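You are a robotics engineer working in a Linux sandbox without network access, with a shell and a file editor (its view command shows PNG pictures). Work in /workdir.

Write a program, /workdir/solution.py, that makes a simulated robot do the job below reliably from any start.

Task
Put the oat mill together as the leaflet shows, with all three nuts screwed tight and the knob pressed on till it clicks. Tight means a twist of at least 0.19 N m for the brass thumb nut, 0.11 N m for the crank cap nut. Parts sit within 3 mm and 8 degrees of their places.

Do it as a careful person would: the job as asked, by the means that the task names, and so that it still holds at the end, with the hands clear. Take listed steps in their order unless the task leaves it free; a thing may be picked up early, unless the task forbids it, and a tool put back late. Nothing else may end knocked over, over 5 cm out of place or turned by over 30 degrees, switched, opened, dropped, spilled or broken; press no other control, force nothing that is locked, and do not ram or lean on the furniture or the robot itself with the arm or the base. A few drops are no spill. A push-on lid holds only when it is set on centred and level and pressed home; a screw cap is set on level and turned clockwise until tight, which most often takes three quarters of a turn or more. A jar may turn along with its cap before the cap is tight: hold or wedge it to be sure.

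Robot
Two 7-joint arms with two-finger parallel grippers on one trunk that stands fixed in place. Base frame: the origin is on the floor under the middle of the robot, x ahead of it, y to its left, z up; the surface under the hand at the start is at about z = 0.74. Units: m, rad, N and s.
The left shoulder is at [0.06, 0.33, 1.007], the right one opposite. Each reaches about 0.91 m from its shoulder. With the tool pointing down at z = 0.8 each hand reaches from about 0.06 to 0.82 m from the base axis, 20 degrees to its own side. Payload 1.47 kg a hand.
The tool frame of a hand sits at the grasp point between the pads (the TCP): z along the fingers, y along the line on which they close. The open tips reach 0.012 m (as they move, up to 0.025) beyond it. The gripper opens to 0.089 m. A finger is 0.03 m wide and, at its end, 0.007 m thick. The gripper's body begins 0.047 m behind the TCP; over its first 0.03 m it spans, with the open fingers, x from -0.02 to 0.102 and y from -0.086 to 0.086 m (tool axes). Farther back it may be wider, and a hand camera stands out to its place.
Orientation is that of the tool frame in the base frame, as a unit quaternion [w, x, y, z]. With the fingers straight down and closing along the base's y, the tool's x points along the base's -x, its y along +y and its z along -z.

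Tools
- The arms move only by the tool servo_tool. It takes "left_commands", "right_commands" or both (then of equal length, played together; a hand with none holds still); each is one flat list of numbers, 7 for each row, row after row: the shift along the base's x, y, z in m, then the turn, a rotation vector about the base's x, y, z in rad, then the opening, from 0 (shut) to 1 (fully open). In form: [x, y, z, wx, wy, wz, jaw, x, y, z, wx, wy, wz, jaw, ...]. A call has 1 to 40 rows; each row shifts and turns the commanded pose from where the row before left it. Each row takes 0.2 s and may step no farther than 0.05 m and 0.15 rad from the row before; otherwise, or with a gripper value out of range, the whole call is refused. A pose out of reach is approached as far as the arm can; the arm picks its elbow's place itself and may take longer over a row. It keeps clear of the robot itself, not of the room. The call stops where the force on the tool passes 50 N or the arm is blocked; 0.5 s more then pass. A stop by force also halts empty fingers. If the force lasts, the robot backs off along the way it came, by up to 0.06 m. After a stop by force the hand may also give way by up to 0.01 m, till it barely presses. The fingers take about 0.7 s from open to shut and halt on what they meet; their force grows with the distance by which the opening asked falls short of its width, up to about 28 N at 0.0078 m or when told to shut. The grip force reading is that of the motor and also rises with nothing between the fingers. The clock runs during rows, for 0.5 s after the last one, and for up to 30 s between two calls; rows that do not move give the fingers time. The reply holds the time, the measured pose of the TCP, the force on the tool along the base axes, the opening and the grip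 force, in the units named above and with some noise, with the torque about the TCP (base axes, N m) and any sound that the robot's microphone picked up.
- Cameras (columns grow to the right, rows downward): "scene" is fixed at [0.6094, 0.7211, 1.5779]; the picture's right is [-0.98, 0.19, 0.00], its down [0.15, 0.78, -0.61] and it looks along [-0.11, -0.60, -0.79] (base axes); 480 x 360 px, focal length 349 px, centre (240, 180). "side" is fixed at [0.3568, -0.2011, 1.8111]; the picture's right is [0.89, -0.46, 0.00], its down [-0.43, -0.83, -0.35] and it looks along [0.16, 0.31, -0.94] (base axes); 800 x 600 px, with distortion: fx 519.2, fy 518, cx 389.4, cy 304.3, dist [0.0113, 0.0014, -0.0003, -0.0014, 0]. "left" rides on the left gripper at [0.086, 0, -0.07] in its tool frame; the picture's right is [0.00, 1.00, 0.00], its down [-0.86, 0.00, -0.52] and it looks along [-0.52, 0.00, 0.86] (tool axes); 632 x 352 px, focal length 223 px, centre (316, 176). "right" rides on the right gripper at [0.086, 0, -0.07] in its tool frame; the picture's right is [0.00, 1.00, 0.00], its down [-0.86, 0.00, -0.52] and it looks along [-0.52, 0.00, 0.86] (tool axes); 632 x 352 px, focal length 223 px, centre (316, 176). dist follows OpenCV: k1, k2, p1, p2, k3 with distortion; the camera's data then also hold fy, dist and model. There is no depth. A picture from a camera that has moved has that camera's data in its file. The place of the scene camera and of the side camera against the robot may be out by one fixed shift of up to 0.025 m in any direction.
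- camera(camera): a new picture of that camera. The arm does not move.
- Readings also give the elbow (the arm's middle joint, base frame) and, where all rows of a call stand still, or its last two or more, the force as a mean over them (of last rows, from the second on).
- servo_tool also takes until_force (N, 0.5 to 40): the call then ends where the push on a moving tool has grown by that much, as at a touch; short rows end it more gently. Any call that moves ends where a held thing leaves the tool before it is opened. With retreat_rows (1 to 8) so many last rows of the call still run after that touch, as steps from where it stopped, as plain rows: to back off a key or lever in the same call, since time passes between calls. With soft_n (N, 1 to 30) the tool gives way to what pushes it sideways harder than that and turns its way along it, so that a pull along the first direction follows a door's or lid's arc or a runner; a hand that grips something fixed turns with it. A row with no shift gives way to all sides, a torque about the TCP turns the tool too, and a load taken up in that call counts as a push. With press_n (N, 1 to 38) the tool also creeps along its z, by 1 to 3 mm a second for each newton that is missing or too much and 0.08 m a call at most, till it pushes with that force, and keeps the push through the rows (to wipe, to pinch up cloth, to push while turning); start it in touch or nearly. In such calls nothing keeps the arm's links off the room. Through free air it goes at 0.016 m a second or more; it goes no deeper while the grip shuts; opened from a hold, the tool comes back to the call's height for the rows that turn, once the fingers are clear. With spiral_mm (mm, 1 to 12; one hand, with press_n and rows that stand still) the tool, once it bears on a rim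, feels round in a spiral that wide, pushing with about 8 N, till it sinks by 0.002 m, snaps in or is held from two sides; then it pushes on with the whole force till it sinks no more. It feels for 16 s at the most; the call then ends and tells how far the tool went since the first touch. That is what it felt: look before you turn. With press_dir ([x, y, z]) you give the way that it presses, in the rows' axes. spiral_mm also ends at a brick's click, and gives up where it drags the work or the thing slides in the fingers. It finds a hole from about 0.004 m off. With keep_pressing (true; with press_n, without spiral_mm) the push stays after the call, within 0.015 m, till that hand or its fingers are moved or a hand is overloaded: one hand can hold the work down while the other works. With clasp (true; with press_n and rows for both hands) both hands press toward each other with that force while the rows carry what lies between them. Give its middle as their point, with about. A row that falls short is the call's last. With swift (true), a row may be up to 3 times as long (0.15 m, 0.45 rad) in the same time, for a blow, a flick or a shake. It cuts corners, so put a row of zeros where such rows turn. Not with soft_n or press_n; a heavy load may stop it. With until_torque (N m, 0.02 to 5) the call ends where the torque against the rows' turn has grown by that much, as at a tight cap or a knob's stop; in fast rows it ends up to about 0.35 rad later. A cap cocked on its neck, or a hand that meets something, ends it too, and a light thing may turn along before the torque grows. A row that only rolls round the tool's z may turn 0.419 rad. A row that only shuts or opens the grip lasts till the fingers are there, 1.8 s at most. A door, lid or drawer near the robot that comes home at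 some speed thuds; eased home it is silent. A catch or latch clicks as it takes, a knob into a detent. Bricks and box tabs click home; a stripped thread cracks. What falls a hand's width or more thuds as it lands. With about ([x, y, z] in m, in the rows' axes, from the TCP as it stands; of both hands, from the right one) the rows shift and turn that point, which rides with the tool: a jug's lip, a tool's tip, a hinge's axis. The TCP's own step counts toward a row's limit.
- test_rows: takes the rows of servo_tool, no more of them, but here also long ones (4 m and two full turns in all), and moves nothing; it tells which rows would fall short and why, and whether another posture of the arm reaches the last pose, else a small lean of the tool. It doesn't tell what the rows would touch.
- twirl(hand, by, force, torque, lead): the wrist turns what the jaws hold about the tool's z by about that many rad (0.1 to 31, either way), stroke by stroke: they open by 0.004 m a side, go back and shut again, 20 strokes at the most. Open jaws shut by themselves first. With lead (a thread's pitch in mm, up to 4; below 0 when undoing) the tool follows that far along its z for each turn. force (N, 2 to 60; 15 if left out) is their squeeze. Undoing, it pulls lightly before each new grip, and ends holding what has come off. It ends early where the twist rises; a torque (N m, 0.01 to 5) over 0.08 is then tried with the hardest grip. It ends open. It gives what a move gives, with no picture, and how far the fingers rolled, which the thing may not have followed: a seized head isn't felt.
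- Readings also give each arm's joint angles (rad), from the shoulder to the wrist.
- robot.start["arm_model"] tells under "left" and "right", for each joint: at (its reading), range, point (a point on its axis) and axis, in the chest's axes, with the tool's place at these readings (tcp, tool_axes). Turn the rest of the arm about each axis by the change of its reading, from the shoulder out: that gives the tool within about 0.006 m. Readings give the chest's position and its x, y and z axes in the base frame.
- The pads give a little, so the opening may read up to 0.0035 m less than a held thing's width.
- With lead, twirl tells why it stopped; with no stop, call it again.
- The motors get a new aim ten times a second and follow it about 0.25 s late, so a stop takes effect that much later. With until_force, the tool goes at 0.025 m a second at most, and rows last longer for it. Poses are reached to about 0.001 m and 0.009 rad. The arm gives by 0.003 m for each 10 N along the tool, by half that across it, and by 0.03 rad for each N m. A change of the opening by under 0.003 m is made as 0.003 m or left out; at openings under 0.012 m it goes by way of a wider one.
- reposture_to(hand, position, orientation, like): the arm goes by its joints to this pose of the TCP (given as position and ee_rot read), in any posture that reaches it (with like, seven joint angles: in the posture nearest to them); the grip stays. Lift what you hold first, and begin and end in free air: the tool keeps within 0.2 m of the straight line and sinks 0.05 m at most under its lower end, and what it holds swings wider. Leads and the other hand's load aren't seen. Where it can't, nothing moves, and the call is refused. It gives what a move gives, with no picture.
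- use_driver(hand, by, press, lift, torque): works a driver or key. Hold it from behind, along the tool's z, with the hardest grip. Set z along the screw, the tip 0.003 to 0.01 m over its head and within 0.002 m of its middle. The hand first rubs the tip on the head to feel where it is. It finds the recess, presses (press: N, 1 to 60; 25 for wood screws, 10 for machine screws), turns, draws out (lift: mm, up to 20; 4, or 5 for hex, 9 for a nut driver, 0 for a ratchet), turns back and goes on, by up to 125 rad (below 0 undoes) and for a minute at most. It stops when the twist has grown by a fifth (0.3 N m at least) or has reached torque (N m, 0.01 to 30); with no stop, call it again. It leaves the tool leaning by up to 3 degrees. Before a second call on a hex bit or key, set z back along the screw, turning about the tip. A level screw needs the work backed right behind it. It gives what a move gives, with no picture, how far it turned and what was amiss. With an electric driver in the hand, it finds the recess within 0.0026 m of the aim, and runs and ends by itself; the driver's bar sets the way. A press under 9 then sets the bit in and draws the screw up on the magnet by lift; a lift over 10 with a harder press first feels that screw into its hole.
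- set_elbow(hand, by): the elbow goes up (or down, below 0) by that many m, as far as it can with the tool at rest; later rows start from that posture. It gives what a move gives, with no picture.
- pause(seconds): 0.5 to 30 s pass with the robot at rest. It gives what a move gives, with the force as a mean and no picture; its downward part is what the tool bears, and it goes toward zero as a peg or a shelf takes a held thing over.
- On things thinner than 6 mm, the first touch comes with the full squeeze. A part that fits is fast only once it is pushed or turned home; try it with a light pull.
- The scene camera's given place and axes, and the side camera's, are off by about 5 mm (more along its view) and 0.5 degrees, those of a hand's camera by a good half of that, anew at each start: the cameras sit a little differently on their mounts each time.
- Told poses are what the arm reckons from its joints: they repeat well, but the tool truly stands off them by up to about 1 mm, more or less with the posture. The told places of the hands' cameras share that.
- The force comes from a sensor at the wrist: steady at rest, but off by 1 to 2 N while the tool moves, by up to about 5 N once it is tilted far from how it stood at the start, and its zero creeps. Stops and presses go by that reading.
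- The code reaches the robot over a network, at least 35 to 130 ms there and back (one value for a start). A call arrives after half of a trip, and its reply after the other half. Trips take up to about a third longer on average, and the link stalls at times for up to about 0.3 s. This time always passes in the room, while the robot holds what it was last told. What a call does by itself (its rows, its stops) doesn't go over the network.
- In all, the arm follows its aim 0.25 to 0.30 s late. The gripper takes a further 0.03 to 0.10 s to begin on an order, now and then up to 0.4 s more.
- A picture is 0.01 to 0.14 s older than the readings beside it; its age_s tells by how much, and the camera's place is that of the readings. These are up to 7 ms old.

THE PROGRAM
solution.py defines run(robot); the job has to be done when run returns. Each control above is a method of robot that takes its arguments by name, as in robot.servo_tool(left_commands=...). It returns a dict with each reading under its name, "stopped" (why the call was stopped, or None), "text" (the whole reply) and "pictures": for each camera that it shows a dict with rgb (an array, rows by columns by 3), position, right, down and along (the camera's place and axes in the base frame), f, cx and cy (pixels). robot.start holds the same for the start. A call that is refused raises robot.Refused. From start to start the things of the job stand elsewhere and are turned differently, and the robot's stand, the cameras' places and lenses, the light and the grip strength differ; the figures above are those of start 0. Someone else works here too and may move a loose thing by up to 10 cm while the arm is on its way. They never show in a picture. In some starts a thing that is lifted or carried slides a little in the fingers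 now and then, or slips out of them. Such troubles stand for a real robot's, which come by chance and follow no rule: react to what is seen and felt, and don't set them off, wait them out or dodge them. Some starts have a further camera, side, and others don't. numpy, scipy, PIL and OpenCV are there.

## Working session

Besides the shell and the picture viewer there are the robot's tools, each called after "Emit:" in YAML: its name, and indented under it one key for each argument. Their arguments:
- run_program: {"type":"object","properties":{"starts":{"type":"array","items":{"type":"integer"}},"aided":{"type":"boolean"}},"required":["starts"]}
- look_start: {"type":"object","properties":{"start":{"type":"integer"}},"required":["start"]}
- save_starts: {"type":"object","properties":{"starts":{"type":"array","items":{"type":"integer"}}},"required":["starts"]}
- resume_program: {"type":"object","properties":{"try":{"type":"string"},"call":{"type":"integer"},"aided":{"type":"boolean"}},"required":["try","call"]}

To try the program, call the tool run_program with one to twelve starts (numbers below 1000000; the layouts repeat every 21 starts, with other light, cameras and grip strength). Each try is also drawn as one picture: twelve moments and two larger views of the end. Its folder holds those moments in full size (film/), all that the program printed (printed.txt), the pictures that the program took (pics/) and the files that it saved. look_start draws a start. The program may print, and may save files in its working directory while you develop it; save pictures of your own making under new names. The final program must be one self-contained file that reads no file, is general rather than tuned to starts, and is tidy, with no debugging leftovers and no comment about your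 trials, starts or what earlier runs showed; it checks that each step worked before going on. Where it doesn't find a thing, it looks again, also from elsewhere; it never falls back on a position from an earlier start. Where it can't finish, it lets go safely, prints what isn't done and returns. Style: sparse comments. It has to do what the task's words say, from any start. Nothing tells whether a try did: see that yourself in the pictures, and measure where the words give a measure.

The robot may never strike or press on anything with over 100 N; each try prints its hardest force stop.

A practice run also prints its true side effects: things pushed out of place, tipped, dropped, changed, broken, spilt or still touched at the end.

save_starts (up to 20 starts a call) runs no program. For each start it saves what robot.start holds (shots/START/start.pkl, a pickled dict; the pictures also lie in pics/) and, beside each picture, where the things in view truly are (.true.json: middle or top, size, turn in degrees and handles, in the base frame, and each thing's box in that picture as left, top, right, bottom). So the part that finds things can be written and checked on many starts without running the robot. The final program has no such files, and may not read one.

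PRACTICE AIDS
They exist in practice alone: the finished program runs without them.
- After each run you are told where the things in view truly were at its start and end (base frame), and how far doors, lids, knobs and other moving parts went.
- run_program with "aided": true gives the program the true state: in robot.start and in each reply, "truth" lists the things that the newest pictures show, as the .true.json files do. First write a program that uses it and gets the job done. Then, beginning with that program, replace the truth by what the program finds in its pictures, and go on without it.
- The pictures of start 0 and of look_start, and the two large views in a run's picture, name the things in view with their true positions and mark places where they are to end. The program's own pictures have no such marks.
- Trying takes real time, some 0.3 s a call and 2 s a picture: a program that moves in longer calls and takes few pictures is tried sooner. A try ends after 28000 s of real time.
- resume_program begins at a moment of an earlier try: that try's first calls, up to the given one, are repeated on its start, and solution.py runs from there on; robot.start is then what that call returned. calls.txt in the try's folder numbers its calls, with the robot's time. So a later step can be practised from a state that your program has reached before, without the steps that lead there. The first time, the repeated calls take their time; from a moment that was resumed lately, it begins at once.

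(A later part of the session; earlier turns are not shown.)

```bash
cd /workdir; cat src/50_bench*; cat src/80_job*
```

```text
# The bench and what stands on it

TABLE_HEIGHT = 0.74
MIDDLE_OF_REACH = (0.55, 0)


def lattice(low, high, cell):
    """Level points in rows along x and columns along y."""
    x, y = np.mgrid[low[0]:high[0]:cell, low[1]:high[1]:cell]
    return np.dstack([x, y, 0 * x])


def is_red(rgb):
    r, g, b = np.moveaxis(np.float32(rgb), -1, 0)
    return np.float32((r > 1.45 * g + 5) & (g < 1.25 * b + 5))


def spot_base(pictures):
    """Roughly where the red base stands, or None."""
    points = lattice((0.25, -0.6), (0.95, 0.6), 0.004) + (TABLE_HEIGHT + 0.03) * EZ
    red = sum(is_red(sample(np.uint8(picture["rgb"]), pixels(picture, told_pose(picture), points))) for picture in pictures)
    red = cv2.GaussianBlur(red, (0, 0), 10)
    return points.reshape(-1, 3)[red.argmax()] if red.max() > 0.4 else None


def vote(views, maps, points):
    """Mean at the points of one map for each picture."""
    total = sum(sample(np.float32(np.dstack([values * view.free, view.free])), view.pixels(points)) for view, values in zip(views, maps))
    return total[..., 0] / (total[..., 1] + 0.1)


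def largest(mask):
    labels, count = ndimage.label(ndimage.binary_opening(mask, iterations=2))
    if not count:
        raise Trouble("the bench is not in the pictures")
    return labels == np.bincount(labels.ravel())[1:].argmax() + 1


def find_base(views, near, height):
    points = lattice(near - 0.25, near + 0.25, 0.002) + (height + 19 * MM) * EZ
    red = points[largest(vote(views, (is_red(view.rgb) for view in views), points) > 0.5)]
    along = np.linalg.eigh(np.cov(red.T))[1][:, 2]
    pose = frame(np.r_[red.mean(0)[:2], height], spin(bearing(-along * np.sign(along[1]))))
    return Thing(BASE, refine(BASE, pose, views, leeway((10, 10, 2), (0.01, 0.01, 5))))


def find_board(views, base):
    spots = apply(base.pose, lattice((-0.12, -0.12), (0.12, 0.12), 0.004).reshape(-1, 3))
    _, pose = max(scan(BOARD, spin(np.arange(-6, 7) * DEG) @ base.pose, spots + BOARD.centre, views[::2]), key=lambda entry: entry[0])
    pose = refine(BOARD, pose, views, leeway((5, 5, 0.1), (0.01, 0.01, 1)))
    ways = [[Thing(shape, T @ frame((x * MM, y * MM, 0))) for shape, x, y in FIXTURES] for T in (pose, pose @ spin(np.pi))]
    return Thing(BOARD, pose), max(ways, key=lambda things: sum(agreement(thing.shape, thing.pose, views) for thing in things))


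def find_leaflet(points, table):
    """The leaflet on its stand, from the feature points that lie over the table."""
    slope = np.arctan2(*CARD.box[1, :2])
    ways = heading(np.arange(0, 360, 0.5) * DEG)
    feet = ways @ points.T - (points[:, 2] - table) * np.tan(slope)
    counts = np.array([np.histogram(row, 1000, (-2, 2))[0] for row in feet])
    best, foot = np.unravel_index(ndimage.uniform_filter1d(counts, 2, axis=1).argmax(), counts.shape)
    on_card = abs(feet[best] - (foot * 0.004 - 2)) < 0.004
    if on_card.sum() < 150:
        return []
    back, across = ways[best], np.cross(ways[best], EZ)
    middle = np.median(feet[best, on_card]) * back + np.percentile(points[on_card] @ across, [0.5, 99.5]).mean() * across
    return [Thing(CARD, frame(middle + table * EZ, np.c_[back, EZ, across]))]


class Bench:
    def __init__(self, views, cloud, near):
        counts, levels = np.histogram(cloud[:, 2], 80, (TABLE_HEIGHT - 0.04, TABLE_HEIGHT + 0.04))
        peaks = levels[np.argsort(-counts * (counts == ndimage.maximum_filter1d(counts, 7)))[:3]]
        self.base = max((find_base(views, near, height) for height in peaks), key=lambda base: agreement(BASE, base.pose, views))
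        self.board, self.fixtures = find_board(views, self.base)
        self.table = self.board.pose[2, 3] + BOARD.box[0, 2]
        self.threads = [Thing(shape, self.base.pose) for shape in THREADS.values()]
        self.loose, self.fitted, self.tried_grasps = [], [], []

        local = lattice((-1, -0.5), (1, 0.6), 0.005) + BOARD.box[0, 2] * EZ
        points = apply(self.board.pose, local)
        self.extent = BOARD.box[:, :2] * 1.25
        green = vote(views, (norm(self.tints(view)[..., ::2]) < 0.06 for view in views), points) > 0.5
        floor = vote(views, (self.tints(view) @ [1, -0.1, -1] for view in views), points)
        top = local[largest(green | self.on_board(points, 0.01))]
        self.extent = np.array([top.min(0), top.max(0)])[:, :2]
        self.leaflet = find_leaflet(cloud[self.on_table(cloud) & (cloud[:, 2] > self.table + 0.03)], self.table)
        self.scenery = np.concatenate([apply(self.board.pose, BOARD.creases), *self.walls(local[..., 0], floor)])
        self.strangers = np.zeros((0, 3))

    def walls(self, across, floor):
        """A side of the table counts as walled unless the wooden floor shows beyond it."""
        for edge in self.extent[:, 0]:
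            beyond = floor[(abs(across - 1.15 * edge) < 0.05) & (floor != 0)]
            if 4 * (beyond > 0.06).sum() <= len(beyond):
                wall = np.roll(lattice((-0.6, 0), (0.5, 0.6), 0.02), 1, -1).reshape(-1, 3)
                yield apply(self.board.pose, wall + edge * EX)

    def tints(self, view):
        """Redness, brightness and blueness of each pixel, as logarithms and against the table round the board."""
        points = apply(self.board.pose, lattice(BOARD.box[0] - 0.1, BOARD.box[1] + 0.1, 0.005))
        at = view.pixels(points[self.on_table(points) & ~self.on_board(points, 0.015)])
        shades = np.log(np.float32(view.smooth) / 100 + 8)
        shades[..., ::2] -= shades[..., 1:2]
        table = sample(shades, at)[sample(view.free, at) > 0]
        if len(table) > 500:
            view.camera.table_shade = np.median(table, axis=0)
        return shades - view.camera.table_shade

    def on_table(self, points, rim=0.0):
        local = (points - self.board.pose[:3, 3]) @ self.board.pose[:3, :2]
        return ((local > self.extent[0] - rim) & (local < self.extent[1] + rim)).all(-1)

    def on_board(self, points, rim=0.0):
        local = abs((points - self.board.pose[:3, 3]) @ self.board.pose[:3, :2])
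        return (local[..., 0] < BOARD.box[1, 0] + rim) & (local[..., 1] < BOARD.box[1, 1] + rim)

    def ground(self, points, rim=0.0):
        return self.table - BOARD.box[0, 2] * self.on_board(points, rim)

    def levelled(self, shape, T):
        """The pose set square on the ground, if it is nearly so and nothing can be propping the shape up."""
        if shape in REVERSIBLE and lean(T) > np.pi / 2:
            T = reversed_pose(shape, T)
        if shape is AXLE and lean(T) > 1:
            return T @ spin(bearing(T[2]) + np.pi / 2)
        flat = turned(T, swing(T[:3, 2], EZ), apply(T, shape.centre))
        foot = apply(flat, shape.creases[shape.creases[:, 2] < MM])
        level = np.median(self.ground(foot))
        if lean(T) > min(12 * DEG, 3 * MM / shape.box[1, 0]) or abs(flat[2, 3] - level) > 6 * MM or shape in (CRANK, AXLE):
            return T
        return shifted(flat, (level - flat[2, 3]) * EZ)

    def soundness(self, shape, T):
        """One, or less where the pose would sink the shape into the ground."""
        points = apply(T, shape.hull)
        return np.clip(1.5 - (self.ground(points, -3 * MM) - points[:, 2]).max() / (5 * MM), 0.3, 1)

    def is_taken(self, thing):
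        """Whether a known part fills much of the same room."""
        for other in self.loose + self.fitted:
            local = apply(inv(other.pose) @ thing.pose, thing.shape.bulk)
            if ((local > other.shape.box[0] - MM) & (local < other.shape.box[1] + MM)).all(1).mean() > 0.35:
                return True
        return False

    def free_spots(self, shape, count):
        """Level places with room for the shape, near the mill and the robot; a slat has to lie as the board does."""
        radius, ends = (0.04, (-0.05, 0, 0.05)) if shape in SLATS else (shape.radius, (0,))
        spots = apply(self.board.pose, lattice(*self.extent, 0.01).reshape(-1, 3))
        spots[:, 2] = self.ground(spots)
        feet = spots + np.outer(ends, self.board.pose[:3, 0])[:, None]
        level = self.on_board(feet, -radius).all(0) | (self.on_table(feet, -radius - 0.04) & ~self.on_board(feet, radius + 0.02)).all(0)
        points = self.obstacles()
        room = cKDTree(points[points[:, 2] > self.table + 0.011, :2]).query(feet[..., :2])[0].min(0) - radius
        remote = (norm((abs(spots) - [0.06, 0.33, 0])[:, :2]) - 0.62).clip(0)
        merits = np.minimum(room, 0.05) - 0.12 * norm(spots - apply(self.base.pose, -0.12 * EY)) - 3 * remote - (room < 0.008) - 9 * ~level
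        for _ in range(count):
            spot = spots[merits.argmax()]
            merits[norm(spots - spot) < 0.12] -= 0.5
            yield spot

    def things(self, without=None):
        return [thing for thing in (self.base, *self.fixtures, *self.leaflet, *self.fitted, *self.loose) if thing is not without]

    def around(self, thing, distance=0.06):
        return [other for other in self.things(thing) if norm(other.skin - thing.centre).min() < distance + thing.shape.radius]

    def obstacles(self, without=None):
        return np.concatenate([self.scenery, self.strangers] + [thing.skin for thing in self.things(without)])

    def pare_strangers(self, thing):
        """Takes the generous cover of unknown things back a little from a part that lies next to them."""
        distance = norm((self.strangers - thing.centre)[:, :2])
        self.strangers = self.strangers[distance > distance.min(initial=0.05) + 0.025]

    def gaps(self, Ts, boxes, points, enough):
        """Clearance of the boxes at each pose; the ground is known well and needs half as much."""
        corners = apply_all(Ts, box_corners(boxes))
        gaps = np.minimum(2 * (corners[..., 2] - self.ground(corners, MM)).min(1), enough)
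        above = gaps > 0
        gaps[above] = np.minimum(gaps[above], box_gaps(Ts[above], boxes, points, enough))
        return gaps


# Handling parts

# Lookouts of the left hand: ahead of the mill and to its left (m); yaw, pitch and roll (degrees).
LOOKOUTS = [(-0.15, 0.4, 0, 0, 0), (-0.15, 0.26, 150, 0, 0), (-0.15, 0.13, -80, 0, -20), (-0.15, 0, -150, 0, 0),
            (-0.08, 0.03, -150, -22, 0), (-0.05, 0, -90, 20, 0), (0, 0.02, -30, 0, 0), (-0.03, 0.04, 80, 0, 20),
            (-0.08, 0.1, 150, -22, 0), (0, 0.16, 90, 20, 0), (0, 0.3, 150, 0, 0), (0, 0.4, 80, 0, 0), (0, 0.36, -80, 0, 0)]
SWERVES = [EZ, *(EZ + 0.5 * heading(circle(45) + np.pi))]


def lookouts(arm, mill, height):
    for ahead, aside, yaw, pitch, roll in LOOKOUTS:
        p = np.array([mill[0] + ahead, mill[1] + arm.sign * aside, height])
        T = upright_tool(p, bearing(p - arm.shoulder) + arm.sign * yaw * DEG)
        yield arm.drawn_in(T @ frame(R=rot(np.array([arm.sign * roll, pitch, 0]) * DEG)))


def is_short(A, B):
    return is_near(A, B, 0.12) and norm(rotvec(A @ inv(B))) < 0.1


def fit_load(arm, shape, T, view, shift, pitch):
    stiffness = leeway(shift, (0.1, pitch, 0.1 if arm.grip.flat else 2), upright_axes(T))
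    return refine(shape, T, [view], stiffness, (2, 1.5, 1, 1), pivot=apply(inv(T), 0.017 * EZ))


def slide(shape, A, B):
    return norm(apply(A - B, shape.hull)).mean()


def seek_load(arm, model, before, view, least, reaches, rolls=(0,)):
    """Where the picture shows the held part in the fingers, if it clearly is not where it was before."""
    shape, down = arm.held.shape, arm.pose[2, :3] * [-1, 0, -1]
    centre = apply(before, shape.centre)

    def merit(T):
        ways = apply(T - before, shape.hull)
        ways -= 0.8 * max(ways.mean(0) @ down, 0) * down
        return agreement(model, T, [view]) - 6 * norm(ways).mean() - 0.15 * (not purchase(arm.grip, inv(T @ arm.grip.frame)))

    guesses = list(scan(model, [before], centre + np.outer(np.arange(0, 0.035, 0.7 * MM), down), [view]))
    for reach in reaches:
        shifts = lattice(*reach * np.array([(-0.02, -0.016), (0.02, 0.028)]), 0.8 * MM).reshape(-1, 3)[:, [0, 2, 1]]
        pitches = reach * np.arange(-8, 9) * min(1.2 * MM / shape.radius, 3 * DEG)
        turns = [frame(R=rot(pitch * EY)) @ before @ spin(roll * DEG) for pitch in pitches for roll in rolls]
        guesses += sorted(scan(model, turns, centre + shifts, [view]), key=by_rating)[-3:]
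    after = max((fit_load(arm, model, T, view, (2, 0.05, 2), 3) for _, T in guesses), key=merit)
    return after if merit(after) > max(merit(before) + 0.1, least) else before


class Hands:
    """Moves both arms about the bench, looks for things, takes them and sets them down."""

    def __init__(self, robot, parts):
        self.robot, self.parts = robot, parts
        self.arms = [Arm(robot, side) for side in ("left", "right")]
        self.bench = None
        self.sightings = []
        self.searches = 0
        self.doubted = set()

    def route(self, arm, goal):
        """Clear ways up from the arm's start and from its goal, so high that it can swing across between their tops."""
        boxes = arm.boxes()
        points = np.concatenate([self.bench.obstacles()] + [other.skin() for other in self.arms if other is not arm])
        tree = cKDTree(points)

        def gaps(Ts, enough):
            return np.minimum(self.bench.gaps(Ts, boxes, points, enough), arm.forearm_gaps(Ts, tree) + 0.01)

        def clear(path, margin):
            return gaps(path, max(margin, 0) + MM).min() >= margin

        ends = np.array([arm.aim, goal])
        if is_short(*ends) and clear(line(*ends, 0.01), 7 * MM):
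            return ends[:, None]
        for margin, slack in ((25 * MM, 2 * MM), (10 * MM, 3 * MM), (10 * MM, 10 * MM)):
            up, down = ways = [arm.aim], [goal]
            for height in np.arange(ends[:, 2, 3].min(), self.bench.table + 0.42, 0.025):
                for way, least in zip(ways, gaps(ends, 5 * MM) - slack):
                    rise = height - way[-1][2, 3]
                    steps = (arm.drawn_in(shifted(way[-1], rise * swerve)) for swerve in SWERVES if rise > MM)
                    way += itertools.islice((T for T in steps if clear(line(way[-1], T, 0.01), least)), 1)
                if arm.reaches(down[-1][None])[0] and clear(arm.sweep(up[-1], down[-1]), margin):
                    return ways
        raise Refusal("there is no clear way for the hand")

    def with_room(self, arm, T):
        """T, raised and drawn in as far as it takes for the hand to stand free; None if that does not help."""
        Ts = np.array([arm.drawn_in(shifted(T, rise * EZ)) for rise in np.arange(0, 0.25, 0.015)])
        points = self.bench.obstacles()
        free = arm.reaches(Ts) & (self.bench.gaps(Ts, arm.boxes(), points, 0.012) > 0.01) & (arm.forearm_gaps(Ts, cKDTree(points)) > 0)
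        return Ts[np.argmax(free)] if free.any() else None

    def travel(self, arm, goal):
        for other in self.arms:
            if other is not arm and goal is not arm.parking and not other.steadying:
                self.park(other)

        def check(stopped):
            if stopped:
                raise Trouble("the arm was stopped on its way")

        for _ in range(3):
            up, down = self.route(arm, goal)
            if len(up) == 1:
                break
            check(arm.follow(polyline(up, 0.03)[1:]))
        if not is_short(arm.aim, down[-1]):
            check(arm.reposture(down[-1]))
        if not is_near(arm.aim, goal, 0.3 * MM):
            check(arm.follow([*polyline([arm.aim, *down[::-1]], 0.03)[1:], goal]))

    def park(self, arm):
        if not is_near(arm.pose, arm.parking, 0.02):
            self.travel(arm, arm.parking)

    def views_from(self, arm, poses):
        views = []
        for T in poses:
            T = self.with_room(arm, T)
            if T is not None:
                with contextlib.suppress(Refusal):
                    self.travel(arm, T)
                    views.append(arm.look())
        return views

    def side_views(self, arm, T):
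        return self.views_from(arm, [T @ frame(side * EY) for side in (-0.05, 0.05)])

    def views_round(self, point):
        """Pictures of the point from all sides; an overexposed camera gets help from the other hand's."""
        views = []
        for arm in sorted(self.arms, key=lambda arm: norm(arm.shoulder - point)):
            arm.open(FULL_OPENING)
            yaws = bearing(point - arm.shoulder) + np.array([-150, -90, -30, 30, 90, 150]) * DEG
            views += self.views_from(arm, upright_tool(point + 0.04 * heading(yaws) + 0.12 * EZ, yaws))
            if views and not arm.camera.dazzled:
                break
        return views

    def missing(self):
        known = self.bench.loose + self.bench.fitted + [arm.held for arm in self.arms if arm.held]
        return list((collections.Counter(self.parts) - collections.Counter(thing.shape for thing in known)).elements())

    def survey(self):
        for arm in self.arms:
            with contextlib.suppress(Refusal):
                arm.call("set_elbow", hand=arm.side, by=0.1)
            arm.reposture(arm.parking)
        mill = spot_base([*self.robot.start["pictures"].values(), self.robot.camera(camera="scene")["pictures"]["scene"]])
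        views, cloud = [], []
        for arm in self.arms:
            own = []
            for T in lookouts(arm, MIDDLE_OF_REACH if mill is None else mill, TABLE_HEIGHT + 0.28):
                with contextlib.suppress(Trouble):
                    arm.reposture(T)
                    arm.rest(1)
                    own.append(arm.look())
            arm.reposture(arm.parking)
            cloud.append(calibrate(own))
            views += own
        mill = spot_base([view.picture for view in views])
        if mill is None:
            raise Trouble("the mill's base is not in sight")
        self.bench = Bench(views, np.concatenate(cloud), mill)
        search = Search(self.bench, views)
        self.sightings = search.find(self.parts)
        self.follow_up()
        self.bench.strangers = search.strangers()

    def is_gone(self, thing, views):
        """Whether the pictures show the thing's place well enough to tell that it is no longer there."""
        shape, others = thing.shape, self.bench.around(thing, 0.15)
        views = [view for view in views if norm(view.eye - thing.centre) < 0.45
                 and len(view.edges(shape, thing.pose, others)[0]) > 0.5 * len(shape.edges(apply(inv(thing.pose), view.eye))[0])]
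        if not views:
            return False
        T = refine(shape, thing.pose, views, leeway((1, 1, 0.3), 0.5), (2, 1.5, 1), others)
        return clearness(shape, T, views, others) < 0.5 or not is_near(T, thing.pose, 6 * MM)

    def take_stock(self, views, focus=None):
        gone = [thing for thing in self.bench.loose if self.is_gone(thing, views)]
        self.bench.loose = [thing for thing in self.bench.loose if thing not in gone]
        self.sightings += [Sighting(0.5, thing) for thing in gone]
        if self.missing() and views:
            search = Search(self.bench, views, focus)
            if focus is None:
                for shape in set(self.missing()):
                    search.contest(shape)
            self.sightings += search.find(self.missing(), self.searches)

    def follow_up(self, point=None):
        """Looks closely at the point, and then wherever a missing part may have been sighted."""
        visited, tries = [], collections.Counter()
        while True:
            if point is not None:
                visited.append(np.r_[point[:2], self.bench.table])
                self.take_stock(self.views_round(visited[-1]), visited[-1])
            self.sightings = [Sighting(rating, thing) for rating, thing in self.sightings
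                              if thing.shape in self.missing() and tries[thing.shape] < 3 + self.parts.count(thing.shape)
                              and all(norm((thing.centre - spot)[:2]) > 0.04 for spot in visited)]
            if not self.sightings:
                return
            thing = max(self.sightings, key=by_rating).thing
            tries[thing.shape] += 1
            point = thing.centre

    def look_again(self, thing):
        self.bench.loose.remove(thing)
        self.follow_up(thing.centre)

    def look_everywhere(self):
        views = []
        self.searches += 1
        for arm in self.arms:
            arm.open(FULL_OPENING)
            middle = self.bench.base.centre + np.random.uniform(-0.04, 0.04, 3)
            views += self.views_from(arm, lookouts(arm, middle, self.bench.table + 0.26))
        self.take_stock(views)
        self.follow_up()

    def pick(self, thing, plan):
        arm, shape, bench = plan.arm, thing.shape, self.bench
        level = lean(thing.pose) < 0.5 * DEG and shape is not CRANK
        stiffness = leeway((5, 5, 0.1), (0.1, 0.1, 3)) if level else leeway((4, 4, 0.7), 3)
        bench.tried_grasps.append(thing.pose @ plan.grasp)
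        before = self.with_room(arm, thing.pose @ plan.grasp @ frame(-0.06 * EZ))
        if before is None:
            raise Trouble(f"there is no room over the {shape.name}")
        arm.open(FULL_OPENING if not level else plan.grip.width + plan.spread)
        views = [] if level else self.side_views(arm, before)
        arm.open(plan.grip.width + plan.spread)
        self.travel(arm, before)
        views.append(arm.look())
        for other in bench.loose:
            matters = other is thing or (norm(other.centre - thing.centre) < 0.15 and other.shape not in self.doubted)
            if matters and self.is_gone(other, views):
                self.doubted.add(other.shape)
                self.look_again(other)
                raise Trouble(f"the {other.shape.name} has been moved")
        self.doubted.clear()
        others = bench.around(thing)
        thing.pose = refine(shape, thing.pose, views, stiffness, others=others)
        grasp = thing.pose @ plan.grasp
        arm.move(grasp @ frame(-0.04 * EZ), rest=0)
        blocked = arm.move(grasp, step=4 * MM, until_force=6) or not is_near(arm.pose, grasp, 4 * MM)
        if not blocked:
            views.append(arm.look())
            if shape is CONE:
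                thing.pose = aligned(shape, thing.pose, views, others)
            thing.pose = refine(shape, thing.pose, views, stiffness, (2, 1.5, 1, 1), others)
            arm.open(0)
        if blocked or abs(arm.width + MM - plan.grip.width) > 3.5 * MM:
            arm.open(plan.grip.width + plan.spread)
            arm.move(grasp @ frame(-0.04 * EZ), step=8 * MM)
            self.look_again(thing)
            raise Trouble(f"the fingers missed the {shape.name}")
        bench.loose.remove(thing)
        arm.held, arm.grip = Thing(shape, squared(plan.grip, inv(arm.pose) @ thing.pose)), plan.grip
        width, view = arm.width, arm.look().from_tool()
        arm.held.pose = fit_load(arm, shape, arm.held.pose, view, (0.3, 0.5, 0.2), 0.2 if level else 1)
        arm.tracing = Tracing(shape, arm.held.pose, view)
        arm.move(shifted(grasp, LIFT * EZ), step=6 * MM)
        slid = self.check_load(arm, arm.look())
        if (slid > MM and purchase(plan.grip, inv(arm.held.pose @ plan.grip.frame)) < 3) or arm.width < width - 2 * MM:
            arm.move(grasp, step=2 * MM, until_force=3)
            self.let_go(arm)
            arm.lost = thing
            raise Trouble(f"the {shape.name} slid in the fingers")

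    def check_load(self, arm, view):
        """Corrects where the part sits in the fingers and returns how far it has slid."""
        shape, tracing, view = arm.held.shape, arm.tracing, view.from_tool()
        before = fit_load(arm, tracing, arm.held.pose, view, (0.3, 0.05, 0.1), 0.2)
        after = seek_load(arm, tracing, before, view, 0.55 * tracing.at_best, [0.3, 1])
        if agreement(tracing, after, [view]) < 0.3 * tracing.at_best:
            after = seek_load(arm, shape, before, view, 0.7 * LOOKS[shape].edges, [0.2], range(-20, 40, 10) if shape is CONE else [0])
            if after is not before:
                arm.tracing = Tracing(shape, after, view)
        arm.held.pose = after
        return slide(shape, before, after)

    def best_turn(self, arm, site, rise=0.0):
        """The turn about its own axis with which the held part is best left at the site."""
        options = spin(circle(arm.held.shape.period / DEG or 5))
        boxes = swept_boxes(arm.grip.width, arm.grip.width + RELEASE)
        return options[site.choose([arm], shifted(site.pose, rise * EZ) @ options @ inv(arm.held.pose), boxes, 0)[1]]

    def let_go(self, arm):
        thing, arm.held = arm.load, None
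        arm.open(arm.grip.width + RELEASE)
        closing = arm.aim[:3, 1]
        arm.move(shifted(arm.aim, LIFT * unit(EZ - closing[2] * closing)), step=8 * MM)
        return thing

    def set_down(self, arm, sites):
        for site in sites:
            with contextlib.suppress(Trouble):
                pose = site.pose @ self.best_turn(arm, site, 3 * MM)
                break
        else:
            raise Trouble(f"there is no place for the {arm.held.shape.name}")
        self.travel(arm, shifted(pose, 0.02 * EZ) @ inv(arm.held.pose))
        self.check_load(arm, arm.look())
        arm.move(shifted(pose, -4 * MM * EZ) @ inv(arm.held.pose), step=1.5 * MM, until_force=3)
        thing = self.let_go(arm)
        if lean(thing.pose) < 5 * DEG:
            self.bench.loose.append(Thing(thing.shape, self.bench.levelled(thing.shape, thing.pose)))
        else:
            self.follow_up(thing.centre)

    def put_aside(self, arm):
        bench, shape = self.bench, arm.held.shape
        holder = [Site(bench, bench.fixtures[0].pose, LIFT)] * (shape is AXLE)
        choices = [rests(shape, *way) for way in ((0, 0), (90, 0), (90, 10))[shape is AXLE:1 if shape.long else 3]]
        R = arm.load.pose[:3, :3]
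        choices += [spin(circle(60)) @ frame(R=rot(share * swing(R[:, 2], EZ)) @ R) for share in (0.7, 0)]
        self.set_down(arm, itertools.chain(holder, (site for ways in choices for spot in bench.free_spots(shape, 5)
                                                    for site in resting_sites(bench, arm.held, spot, ways))))
```

```bash
cd /workdir; cat src/90_mill*
```

```text
# The mill

Step = collections.namedtuple("Step", "shape x seat lips torque", defaults=(None,))
Step.__doc__ = "A part's place in the mill (mm), and the heights at which it meets other parts on its way down."

LEFT_ROD, BOTH_RODS, RIGHT_ROD = ((thread, 168) for thread in THREADS.values())
AXLE_TOP, HEX_TOP = (AXLE, 189), (AXLE, 178)
LEAFLET = [Step(CUP, 0, 20, [(BASE, 23)]),
           Step(SIEVE, 0, 51, [(CUP, 57)]),
           Step(POST, -ROD_X, 20, [LEFT_ROD]),
           Step(POST, ROD_X, 20, [RIGHT_ROD]),
           Step(DECK, 0, 76, [BOTH_RODS]),
           Step(AXLE, 0, 76, [(DECK, 88)]),
           Step(CONE, 0, 91, [AXLE_TOP, HEX_TOP]),
           Step(RING, 0, 88, [AXLE_TOP, (DECK, 96)]),
           Step(HOPPER, 0, 96, [AXLE_TOP, (RING, 110)]),
           Step(POST, -ROD_X, 88, [LEFT_ROD]),
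           Step(POST, ROD_X, 88, [RIGHT_ROD]),
           Step(BRIDGE, 0, 144, [AXLE_TOP, HEX_TOP, BOTH_RODS]),
           Step(NUT, -ROD_X, 156, [LEFT_ROD], 0.19),
           Step(NUT, ROD_X, 156, [RIGHT_ROD], 0.19),
           Step(CRANK, 0, 156, [AXLE_TOP, HEX_TOP]),
           Step(CAP, 0, 180, [(CRANK, 189)], 0.11),
           Step(KNOB, PIN_X, 179, [(CRANK, 195)])]
THREAD, PITCH = 6.4, 1
SLOW, BRISK = 1.6, 5
TORQUE_RESERVE = 1.45
LOOSENESS = {AXLE: leeway((1, 1, 0.3), (1, 1, 0.3)), CRANK: leeway((2, 2, 0.3), (1, 1, 5)),
             **dict.fromkeys(THREADS.values(), leeway((0.7, 0.7, 0.5), (0.02, 0.02, 0.2)))}
SIDE_GIVE = 0.15 * MM
SIDE_PLAY = 0.55 * MM
TWIST_PLAY = {CONE: 7 * DEG, CRANK: 7 * DEG, RING: 2 * DEG, DECK: 0.5 * DEG, BRIDGE: 0.5 * DEG}


def level_over(spot, pose):
    """The pose set upright and shifted sideways until it is in line with the spot."""
    return frame(np.r_[spot[:2], pose[2, 3]], spin(bearing(pose[:3, 0])))


class Groping:
    """The odds of where a hole lies against where it was seen, as sideways shifts and a twist in units of the play."""

    def __init__(self, shape, seen, ledge):
        self.seen, self.ledge = frame(seen[:3, 3], spin(bearing(seen[:3, 0]))), ledge
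        self.play = np.array([SIDE_PLAY, SIDE_PLAY, TWIST_PLAY.get(shape, 1)])
        steps = np.arange(-6, 6.1, 0.5)
        self.guesses = np.array(list(itertools.product(steps, steps, steps[3:-3] if shape in TWIST_PLAY else [0])))
        self.odds = np.exp(-norm(self.guesses * [0.8, 0.8, 0.4 if shape in (CONE, CRANK) else 1.2]))
        self.heights, self.distances = [], []

    def away_from(self, pose):
        return self.guesses - np.r_[(pose - self.seen)[:2, 3], rotvec(pose @ inv(self.seen))[2]] / self.play

    def note_push(self, pose, push):
        self.odds *= np.exp(np.clip(norm(push) - 0.7, 0, 1.3) * np.tanh(self.away_from(pose) @ unit(push)))

    def note_catch(self, pose):
        away = norm(self.away_from(pose))
        self.heights.append(pose[2, 3])
        self.distances.append(SIDE_PLAY * away)
        self.odds *= 1 - 0.97 * np.exp(-(away / 1.3) ** 4)

    def chamfer_hint(self):
        """How much likelier each guess is if a chamfer explains the heights at which the part caught."""
        depths = np.mean(self.heights) - self.heights
        expected = (2.5 * MM - np.array(self.distances)).clip(0, 1.8 * MM)
        expected -= expected.mean(0)
        gain = (depths @ expected - (expected ** 2).sum(0) / 2) / (0.4 * MM) ** 2
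        return 1 + np.exp(gain / max(1, gain.max() / 8))

    def next_try(self, z):
        guess = self.guesses[np.argmax(self.odds * self.chamfer_hint())]
        self.odds *= 1 - 0.5 * np.exp(-norm(self.guesses - guess) ** 4)
        x, y, twist = guess * self.play
        return frame((self.seen[0, 3] + x, self.seen[1, 3] + y, z), spin(twist) @ self.seen)


class Job(Hands):
    def __init__(self, robot):
        super().__init__(robot, [step.shape for step in LEAFLET])
        self.done = 0

    def mate(self, shape):
        return next(thing for thing in (self.bench.base, *self.bench.threads, *self.bench.fitted) if thing.shape is shape)

    def place_at(self, step, lip, height):
        """Pose of the part at this height in the mill when it is in line with the lip."""
        base, mate = self.bench.base.pose, self.mate(lip[0]).pose
        spot = apply(mate, [step.x * MM, 0, base[2, 3] + lip[1] * MM - mate[2, 3]])
        yaw = bearing(base[:3, 0])
        if lip[0] is not AXLE or step.shape in (CONE, CRANK):
            yaw += wrap(bearing(mate[:3, 0]) - yaw, lip[0].period or 1e-6)
        return frame(np.r_[spot[:2], base[2, 3] + height * MM], spin(yaw))

    def resting(self, step):
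        """Height at which the part comes to rest without being turned."""
        return step.seat + THREAD * bool(step.torque)

    def seat(self, step):
        return self.place_at(step, step.lips[-1], self.resting(step))

    def site(self, step, without=None):
        return Site(self.bench, self.seat(step), (step.lips[0][1] + 12 - self.resting(step)) * MM, without)

    def height(self, thing):
        """Height of the thing's foot in the mill; of a slat, that of its higher hole."""
        return (thing.pose[2, 3] - self.bench.base.pose[2, 3]) / MM + ROD_X * abs(thing.pose[2, 0]) * (thing.shape in SLATS)

    def locate_mill(self, views):
        """Shifts the base and all that is fitted to where the pictures show them; returns whether it was far."""
        base, fitted = self.bench.base, self.bench.fitted

        def fit(T):
            T = refine(BASE, T, views, leeway((3, 3, 1), (0.02, 0.02, 2)), others=fitted, pivot=0 * EZ)
            return agreement(BASE, T, views, fitted), T

        match, T = fit(base.pose)
        if match < 0.5:
            spots = lattice(base.centre - 0.12, base.centre + 0.12, CELL).reshape(-1, 3) + base.centre * EZ
            _, guess = max(scan(BASE, spin(np.arange(-45, 46, 3) * DEG) @ base.pose, spots, views), key=by_rating)
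            _, T = max((max(match + 0.15, 0.35), T), fit(guess), key=by_rating)
        far = not is_near(T, base.pose, 6 * MM)
        change = frame(np.r_[T[:2, 3], base.pose[2, 3]], spin(bearing(T[:3, 0]))) @ inv(base.pose)
        for thing in (base, *self.bench.threads, *fitted):
            thing.pose = change @ thing.pose
        return far

    def likely_poses(self, thing):
        """Where a fitted part was last seen, and where it belongs on the base."""
        spot = apply(self.bench.base.pose, LEAFLET[self.bench.fitted.index(thing)].x * MM * EX)
        return [thing.pose, level_over(spot, thing.pose)]

    def locate(self, thing, views):
        shape, bench = thing.shape, self.bench
        guesses = self.likely_poses(thing) if thing in bench.fitted else [bench.base.pose]
        others = bench.fitted if thing in bench.threads else bench.around(thing)
        stiffness = LOOSENESS.get(shape, leeway((2, 2, 0.02), (0.02, 0.02, 1)))
        fits = [refine(shape, T, views, stiffness, (3, 2, 1.5, 1, 1), others, pivot=0 * EZ) for T in guesses]
        thing.pose = max(fits, key=lambda T: agreement(shape, T, views, others))

    def inspect(self):
        """Pictures of the mill from all sides; they correct the place of the last part and the swing of the crank."""
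        fitted = self.bench.fitted
        thing = next((thing for thing in fitted if thing.shape is CRANK), fitted[-1])
        views = self.views_round(thing.centre)
        self.locate_mill(views)
        if thing.shape is CRANK:
            others = self.bench.around(thing)
            swung = [turned(T, angle * EZ, T[:3, 3]) for T in self.likely_poses(thing) for angle in circle(1.5)]
            thing.pose = max(swung, key=lambda T: max(clearness(CRANK, T, views, others), 0.3))
        self.locate(thing, views)
        if fitted[-1] is not thing:
            fitted[-1].pose = level_over(self.seat(LEAFLET[len(fitted) - 1])[:3, 3], fitted[-1].pose)
        return views

    def make_way(self):
        """Moves the parts that the growing mill would shut in to a free place."""
        bench = self.bench
        self.recover()
        mill = [Thing(step.shape, bench.base.pose @ frame(np.array([step.x, 0, step.seat]) * MM)) for step in LEAFLET]
        for thing in [thing for thing in bench.loose if norm(thing.centre - bench.base.centre) < 0.25]:
            turn = max(k for k, part in enumerate(mill) if part.shape is thing.shape)
            if turn <= self.done or thing not in bench.loose:
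                continue
            now = Site(bench, thing.pose, LIFT, thing)
            later = Site(bench, thing.pose, LIFT, thing, np.concatenate([part.skin for part in mill[:turn]]))
            if not is_free(self.arms, thing, later) and is_free(self.arms, thing, now):
                way = plan_shift(bench, self.arms, [(thing, now)], functools.partial(Site, bench, mill[turn].pose, LIFT))
                if way.site:
                    self.pick(thing, way.plan)
                    self.set_down(way.plan.arm, [way.site])

    def fetch(self, step):
        for bearable in (FAIR, FAIR + 1, 2 * FAIR, 5 * FAIR):
            if not any(thing.shape is step.shape for thing in self.bench.loose):
                self.look_everywhere()
            if not any(thing.shape is step.shape for thing in self.bench.loose):
                self.arms[0].lost = Thing(step.shape, self.seat(step))
                raise Trouble(f"the {step.shape.name} is nowhere to be seen")
            self.searches = 0
            plan, thing, pose, site = plan_fetch(self.bench, self.arms, step.shape, functools.partial(self.site, step), bearable)
            if plan.arm is None:
                self.bench.pare_strangers(thing)
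                self.look_again(thing)
                raise Trouble(f"the {step.shape.name} cannot be taken as it lies")
            thing.pose = pose
            self.pick(thing, plan)
            if site is None:
                return plan.arm
            self.set_down(plan.arm, [site])
        raise Trouble(f"no good hold on the {step.shape.name}")

    def lower(self, arm, height, pace):
        """Lowers the held part, first easing it if it binds; returns whether it met something."""
        binds = norm(arm.side_push) > 2
        if binds:
            arm.move(shifted(arm.aim, SIDE_GIVE * arm.side_push), rest=0)
        drop = self.height(arm.load) - height
        stopped = drop > 1 and arm.move(shifted(arm.aim, -drop * MM * EZ), step=pace * MM, rest=3, until_force=8 if binds else 4 + pace / 2)
        return stopped or arm.push[2] > 1.2 + 0.4 * norm(arm.push[:2])

    def sink(self, arm, seen, height, enough, pace, patience=40):
        """Lowers the held part along the axis of the pose seen, feeling for the way where it catches; returns whether it landed."""
        shape, groping = arm.held.shape, None
        while groping and self.lower(arm, max(height, groping.ledge - 3), SLOW) or self.lower(arm, height, pace):
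            if shape in SLATS or enough < self.height(arm.load) < (groping.ledge - 3 if groping else np.inf):
                self.check_load(arm, arm.look())
            ledge = self.height(arm.load)
            if ledge < enough:
                return True
            if not patience:
                raise Stuck(f"the {shape.name} does not go in")
            if not groping or ledge < groping.ledge - 3:
                groping = Groping(shape, frame(seen[:3, 3], arm.load.pose) if groping else seen, ledge)
            groping.note_catch(arm.load.pose)
            groping.note_push(arm.load.pose, arm.side_push)
            target = groping.next_try(self.bench.base.pose[2, 3] + (ledge + 2) * MM)
            lag = (arm.aim - arm.pose)[:3, 3] * [1, 1, 0] + SIDE_GIVE * arm.side_push
            arm.settle(shifted(target @ inv(arm.held.pose), lag), 0, until_force=10)
            groping.note_push(arm.load.pose, arm.side_push)
            patience -= 1
        return False

    def insert(self, arm, step):
        turn, resting = self.best_turn(arm, self.site(step)), self.resting(step)

        def tool(lip, height):
            return self.place_at(step, lip, height) @ turn @ inv(arm.held.pose)

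        first = step.lips[0]
        views = self.side_views(arm, tool(first, first[1] + 20))
        if views:
            self.check_load(arm, views[-1])
            if self.locate_mill(views):
                raise Trouble("the mill has been moved")
        self.travel(arm, tool(first, first[1] + 12))
        arm.rest()
        arm.tare = arm.force
        for lip, below in zip(step.lips, [lip[1] + 3 for lip in step.lips[1:]] + [resting + 3]):
            self.sink(arm, arm.load.pose, lip[1] + 12, lip[1] + 14, BRISK)
            if lip is not HEX_TOP:
                views.append(arm.look())
                self.check_load(arm, views[-1])
                self.locate(self.mate(lip[0]), views)
                arm.settle(tool(lip, self.height(arm.load)))
            through = max(lip[1] - 14.5, below)
            self.sink(arm, self.place_at(step, lip, through) @ turn, through, through + 1.5, SLOW)
        inside = through < step.lips[-1][1] - 3.5
        try:
            self.sink(arm, arm.load.pose, resting + 8, resting + 10, BRISK)
            landed = self.sink(arm, arm.load.pose, resting - 6, resting + (1.5 if step.shape is CAP else 2.2), SLOW, 6 if inside else 40)
        except Stuck:
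            if inside and self.height(arm.load) < resting + 11:
                arm.lost = self.let_go(arm)
            raise
        if step.shape in (NUT, CAP, KNOB) and not landed:
            raise Trouble(f"the {step.shape.name} has missed its place")
        if step.shape is CRANK:
            self.straighten(arm, arm.load.pose)
        yaw = spin(bearing(self.let_go(arm).pose[:3, 0]))
        self.add_to_mill(Thing(step.shape, frame(self.seat(step)[:3, 3], yaw)))
        self.confirm(arm, arm.look())

    def add_to_mill(self, thing):
        self.bench.fitted.append(thing)
        if thing.shape is CONE:
            self.mate(AXLE).pose = frame(self.mate(AXLE).pose[:3, 3], thing.pose)

    def confirm(self, arm, view):
        thing = self.bench.fitted[-1]
        if self.is_gone(thing, [view]) and self.is_gone(thing, self.inspect()):
            arm.lost = self.bench.fitted.pop()
            raise Trouble(f"the {thing.shape.name} did not stay in its place")

    def askew(self, crank):
        return wrap(bearing(self.bench.base.pose[:3, 0]) - bearing(crank[:3, 0]))

    def straighten(self, arm, crank):
        """Turns the crank, held at this pose, in line with the bridge and returns its new pose."""
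        before = arm.pose
        if abs(self.askew(crank)) > 2 * DEG:
            arm.move(turned(arm.aim, self.askew(crank) * EZ, crank[:3, 3]), step=3 * MM, until_force=6)
        return arm.pose @ inv(before) @ crank

    def hold_crank(self, arms, grip, site):
        crank = self.mate(CRANK)
        _, arm, _, grasp, opening = plan_grasp(arms, CRANK, grip, site, site)
        if arm is None:
            raise Trouble("the crank cannot be held")
        arm.open(grip.width + opening)
        self.travel(arm, crank.pose @ grasp @ frame(-0.03 * EZ))
        self.locate(crank, [arm.look()])
        arm.steadying = True
        arm.move(crank.pose @ grasp, step=4 * MM, until_force=5)
        arm.open(0)
        if abs(arm.width - grip.width) > 3.7 * MM:
            raise Trouble("the fingers missed the crank")
        crank.pose = self.straighten(arm, crank.pose)

    def steady_crank(self, arm, wrench):
        """Takes the crank by its pin, from outside the room that the other hand needs for turning."""
        crank = self.mate(CRANK)
        rims = [(norm(abs(box[:, :2]).max(0)) + 0.015) * way + z * EZ for box in hand_boxes(CAP.grip.width + RELEASE)
                for z in np.arange(*box[:, 2], 0.01) for way in heading(circle(5))]
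        self.hold_crank([arm], PIN_GRIP, Site(self.bench, crank.pose, 0.01, crank, apply(shifted(wrench, -THREAD * MM * EZ), rims)))

    def release_crank(self):
        for arm, other in itertools.permutations(self.arms):
            if arm.steadying:
                self.park(other)
                arm.open(arm.width + 0.015)
                arm.move(arm.aim @ frame(-0.03 * EZ), step=8 * MM)
                arm.steadying = False

    def wrench(self, nut):
        """The arm and the grasp for turning the nut; at the end of its reach the hand has to lean a little."""
        grip, site = nut.shape.grip, Site(self.bench, nut.pose, 0.015, nut)
        tips = nut.pose[:3, 3] + (grip.low + 1.5) * MM * EZ
        for tilt in np.arange(9) * DEG:
            for arm in self.arms[:1] if nut.shape is CAP else sorted(self.arms, key=lambda arm: norm(tips - arm.shoulder)):
                outward = bearing(tips - arm.shoulder)
                Ts = upright_tool(tips + fingertip(grip.width) * EZ, outward + circle(30))
                Ts = turned(Ts, tilt * heading(outward - np.pi / 2), nut.centre)
                with contextlib.suppress(Trouble):
                    return arm, inv(nut.pose) @ Ts[site.choose([arm], Ts, hand_boxes(grip.width + RELEASE))[1]]
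        raise Trouble(f"the {nut.shape.name} is out of reach")

    def screw(self, step, nut):
        grip, (arm, grasp) = nut.shape.grip, self.wrench(nut)
        if nut.shape is CAP:
            self.inspect()
            self.steady_crank(next(other for other in self.arms if other is not arm), nut.pose @ grasp)
        arm.open(grip.width + 14 * MM)
        self.travel(arm, shifted(nut.pose @ grasp, 0.015 * EZ))
        views = [arm.look()]
        self.locate_mill(views)
        self.locate(nut, views)
        tight = False
        for _ in range(5):
            if not tight:
                arm.move(frame((nut.pose @ grasp)[:3, 3], arm.aim), step=3 * MM, until_force=5)
                tight = "torque asked" in arm.call("twirl", hand=arm.side, by=25, lead=PITCH, torque=step.torque * TORQUE_RESERVE)
                arm.aim = arm.pose
                nut.pose = shifted(nut.pose, -min(PITCH * arm.rolled / (2 * np.pi), self.height(nut) - step.seat) * MM * EZ)
        arm.open(grip.width + 14 * MM)
        arm.move(shifted(arm.aim, 0.02 * EZ), step=8 * MM)
        view = arm.look()
        self.release_crank()
        if not tight or self.height(nut) > step.seat + 2:
            arm.lost = self.bench.fitted.pop()
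            raise Trouble(f"the {nut.shape.name} is not screwed home")
        self.confirm(arm, view)

    def press(self, knob):
        """Presses the knob on with the shut fingers, harder and harder until it clicks."""
        top = apply(knob.pose, KNOB.height * EZ)
        Ts = np.concatenate([upright_tool(top, circle(15)) @ frame(R=rot(pitch * EY)) for pitch in (0, 0.15)]) @ frame(-fingertip(0) * EZ)
        arm, k = Site(self.bench, knob.pose, 0.04, knob).choose(self.arms, Ts, hand_boxes(0))
        self.travel(arm, shifted(Ts[k], 0.012 * EZ))
        arm.open(0)
        touched = arm.move(shifted(Ts[k], -0.01 * EZ), step=1.2 * MM, until_force=3)
        for force in (8, 14, 19, 24, 29, 34, 38, 38):
            if touched and not self.clicked():
                arm.rest(6, press_n=force, press_dir=[0, 0, -1])
        arm.move(shifted(arm.aim, 0.06 * EZ), step=8 * MM)
        arm.aim = arm.pose
        view = arm.look()
        self.inspect()
        if not self.clicked():
            self.confirm(arm, view)
            raise Trouble("the knob has not clicked")

    def square_crank(self, knob):
        crank = self.mate(CRANK)
        if abs(self.askew(crank.pose)) > 2 * DEG:
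            self.hold_crank(self.arms, KNOB_GRIP, Site(self.bench, crank.pose, 0.01, knob))
            knob.pose = self.seat(LEAFLET[-1])
            self.release_crank()

    def clicked(self):
        return any(sound in arm.heard for arm in self.arms for sound in ("snap", "click"))

    def find_on_mill(self, step, lost):
        """Whether a part that was lost on its way in has dropped to its seat or hangs above it."""
        shape, resting = step.shape, self.resting(step)
        seat = Thing(shape, self.seat(step))
        if lost.shape is not shape or norm((lost.pose - seat.pose)[:2, 3]) > 0.012:
            return False
        views, others = self.views_round(seat.centre), self.bench.around(seat, 0.15)
        rises = np.arange(step.seat - resting, step.lips[0][1] + 2 - resting)[:, None] * MM * EZ
        T = max(frame(seat.pose[:3, 3] + rises, lost.pose), key=lambda T: agreement(shape, T, views, others))
        thing = Thing(shape, refine(shape, aligned(shape, T, views, others), views, leeway(2, 5), others=others))
        if clearness(shape, thing.pose, views, others) < 0.65:
            return False
        if self.height(thing) < np.clip(step.lips[-1][1] - 4, resting + 2.5, resting + 4.5) and lean(thing.pose) < 5 * DEG:
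            self.add_to_mill(Thing(shape, level_over(seat.pose[:3, 3], thing.pose)))
        else:
            self.bench.loose.append(thing)
        return True

    def recover(self):
        """Empties the hands and finds out what has become of a part that slipped or was dragged along."""
        fitted = self.bench.fitted
        self.release_crank()
        for arm in self.arms:
            if arm.held:
                self.bench.tried_grasps.append(arm.pose)
                self.put_aside(arm)
                if fitted and self.is_gone(fitted[-1], self.inspect()):
                    arm.lost, self.done = fitted.pop(), self.done - 1
            if arm.lost:
                lost, arm.lost = arm.lost, None
                if not self.find_on_mill(LEAFLET[self.done], lost):
                    self.follow_up(lost.centre)

    def fit_next(self):
        self.recover()
        step = LEAFLET[self.done]
        if len(self.bench.fitted) == self.done:
            if step.shape is KNOB:
                self.inspect()
            arm = self.fetch(step)
            for each in self.arms:
                each.heard = ""
            self.insert(arm, step)
        if step.torque:
            self.screw(step, self.bench.fitted[-1])
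        if step.shape is KNOB:
            self.press(self.bench.fitted[-1])
            with contextlib.suppress(Trouble):
                self.square_crank(self.bench.fitted[-1])
        self.bench.tried_grasps.clear()
        self.done += 1

    def assemble(self, count):
        while self.done < count:
            self.fit_next()

    def withdraw(self):
        self.release_crank()
        for arm in self.arms:
            if arm.held:
                with contextlib.suppress(Trouble):
                    self.put_aside(arm)
            if arm.held:
                arm.move(shifted(arm.aim, -0.4 * EZ), step=5 * MM, until_force=3)
                self.let_go(arm)
            self.park(arm)


def persist(action, tries):
    for _ in range(tries - 1):
        try:
            return action()
        except Trouble as trouble:
            print(f"Trying again: {trouble}.")
    return action()


def run(robot):
    job = Job(robot)
    try:
        persist(job.survey, 2)
        for count in range(1, len(LEAFLET) + 1):
            with contextlib.suppress(Trouble):
                persist(job.make_way, 3)
            persist(functools.partial(job.assemble, count), 9)
        print("The mill is assembled.")
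    except Trouble as trouble:
        print(f"Stopped: {trouble}. Not done: {', '.join(step.shape.name for step in LEAFLET[job.done:])}.")
    if job.bench:
        with contextlib.suppress(Trouble):
            persist(job.withdraw, 3)
```

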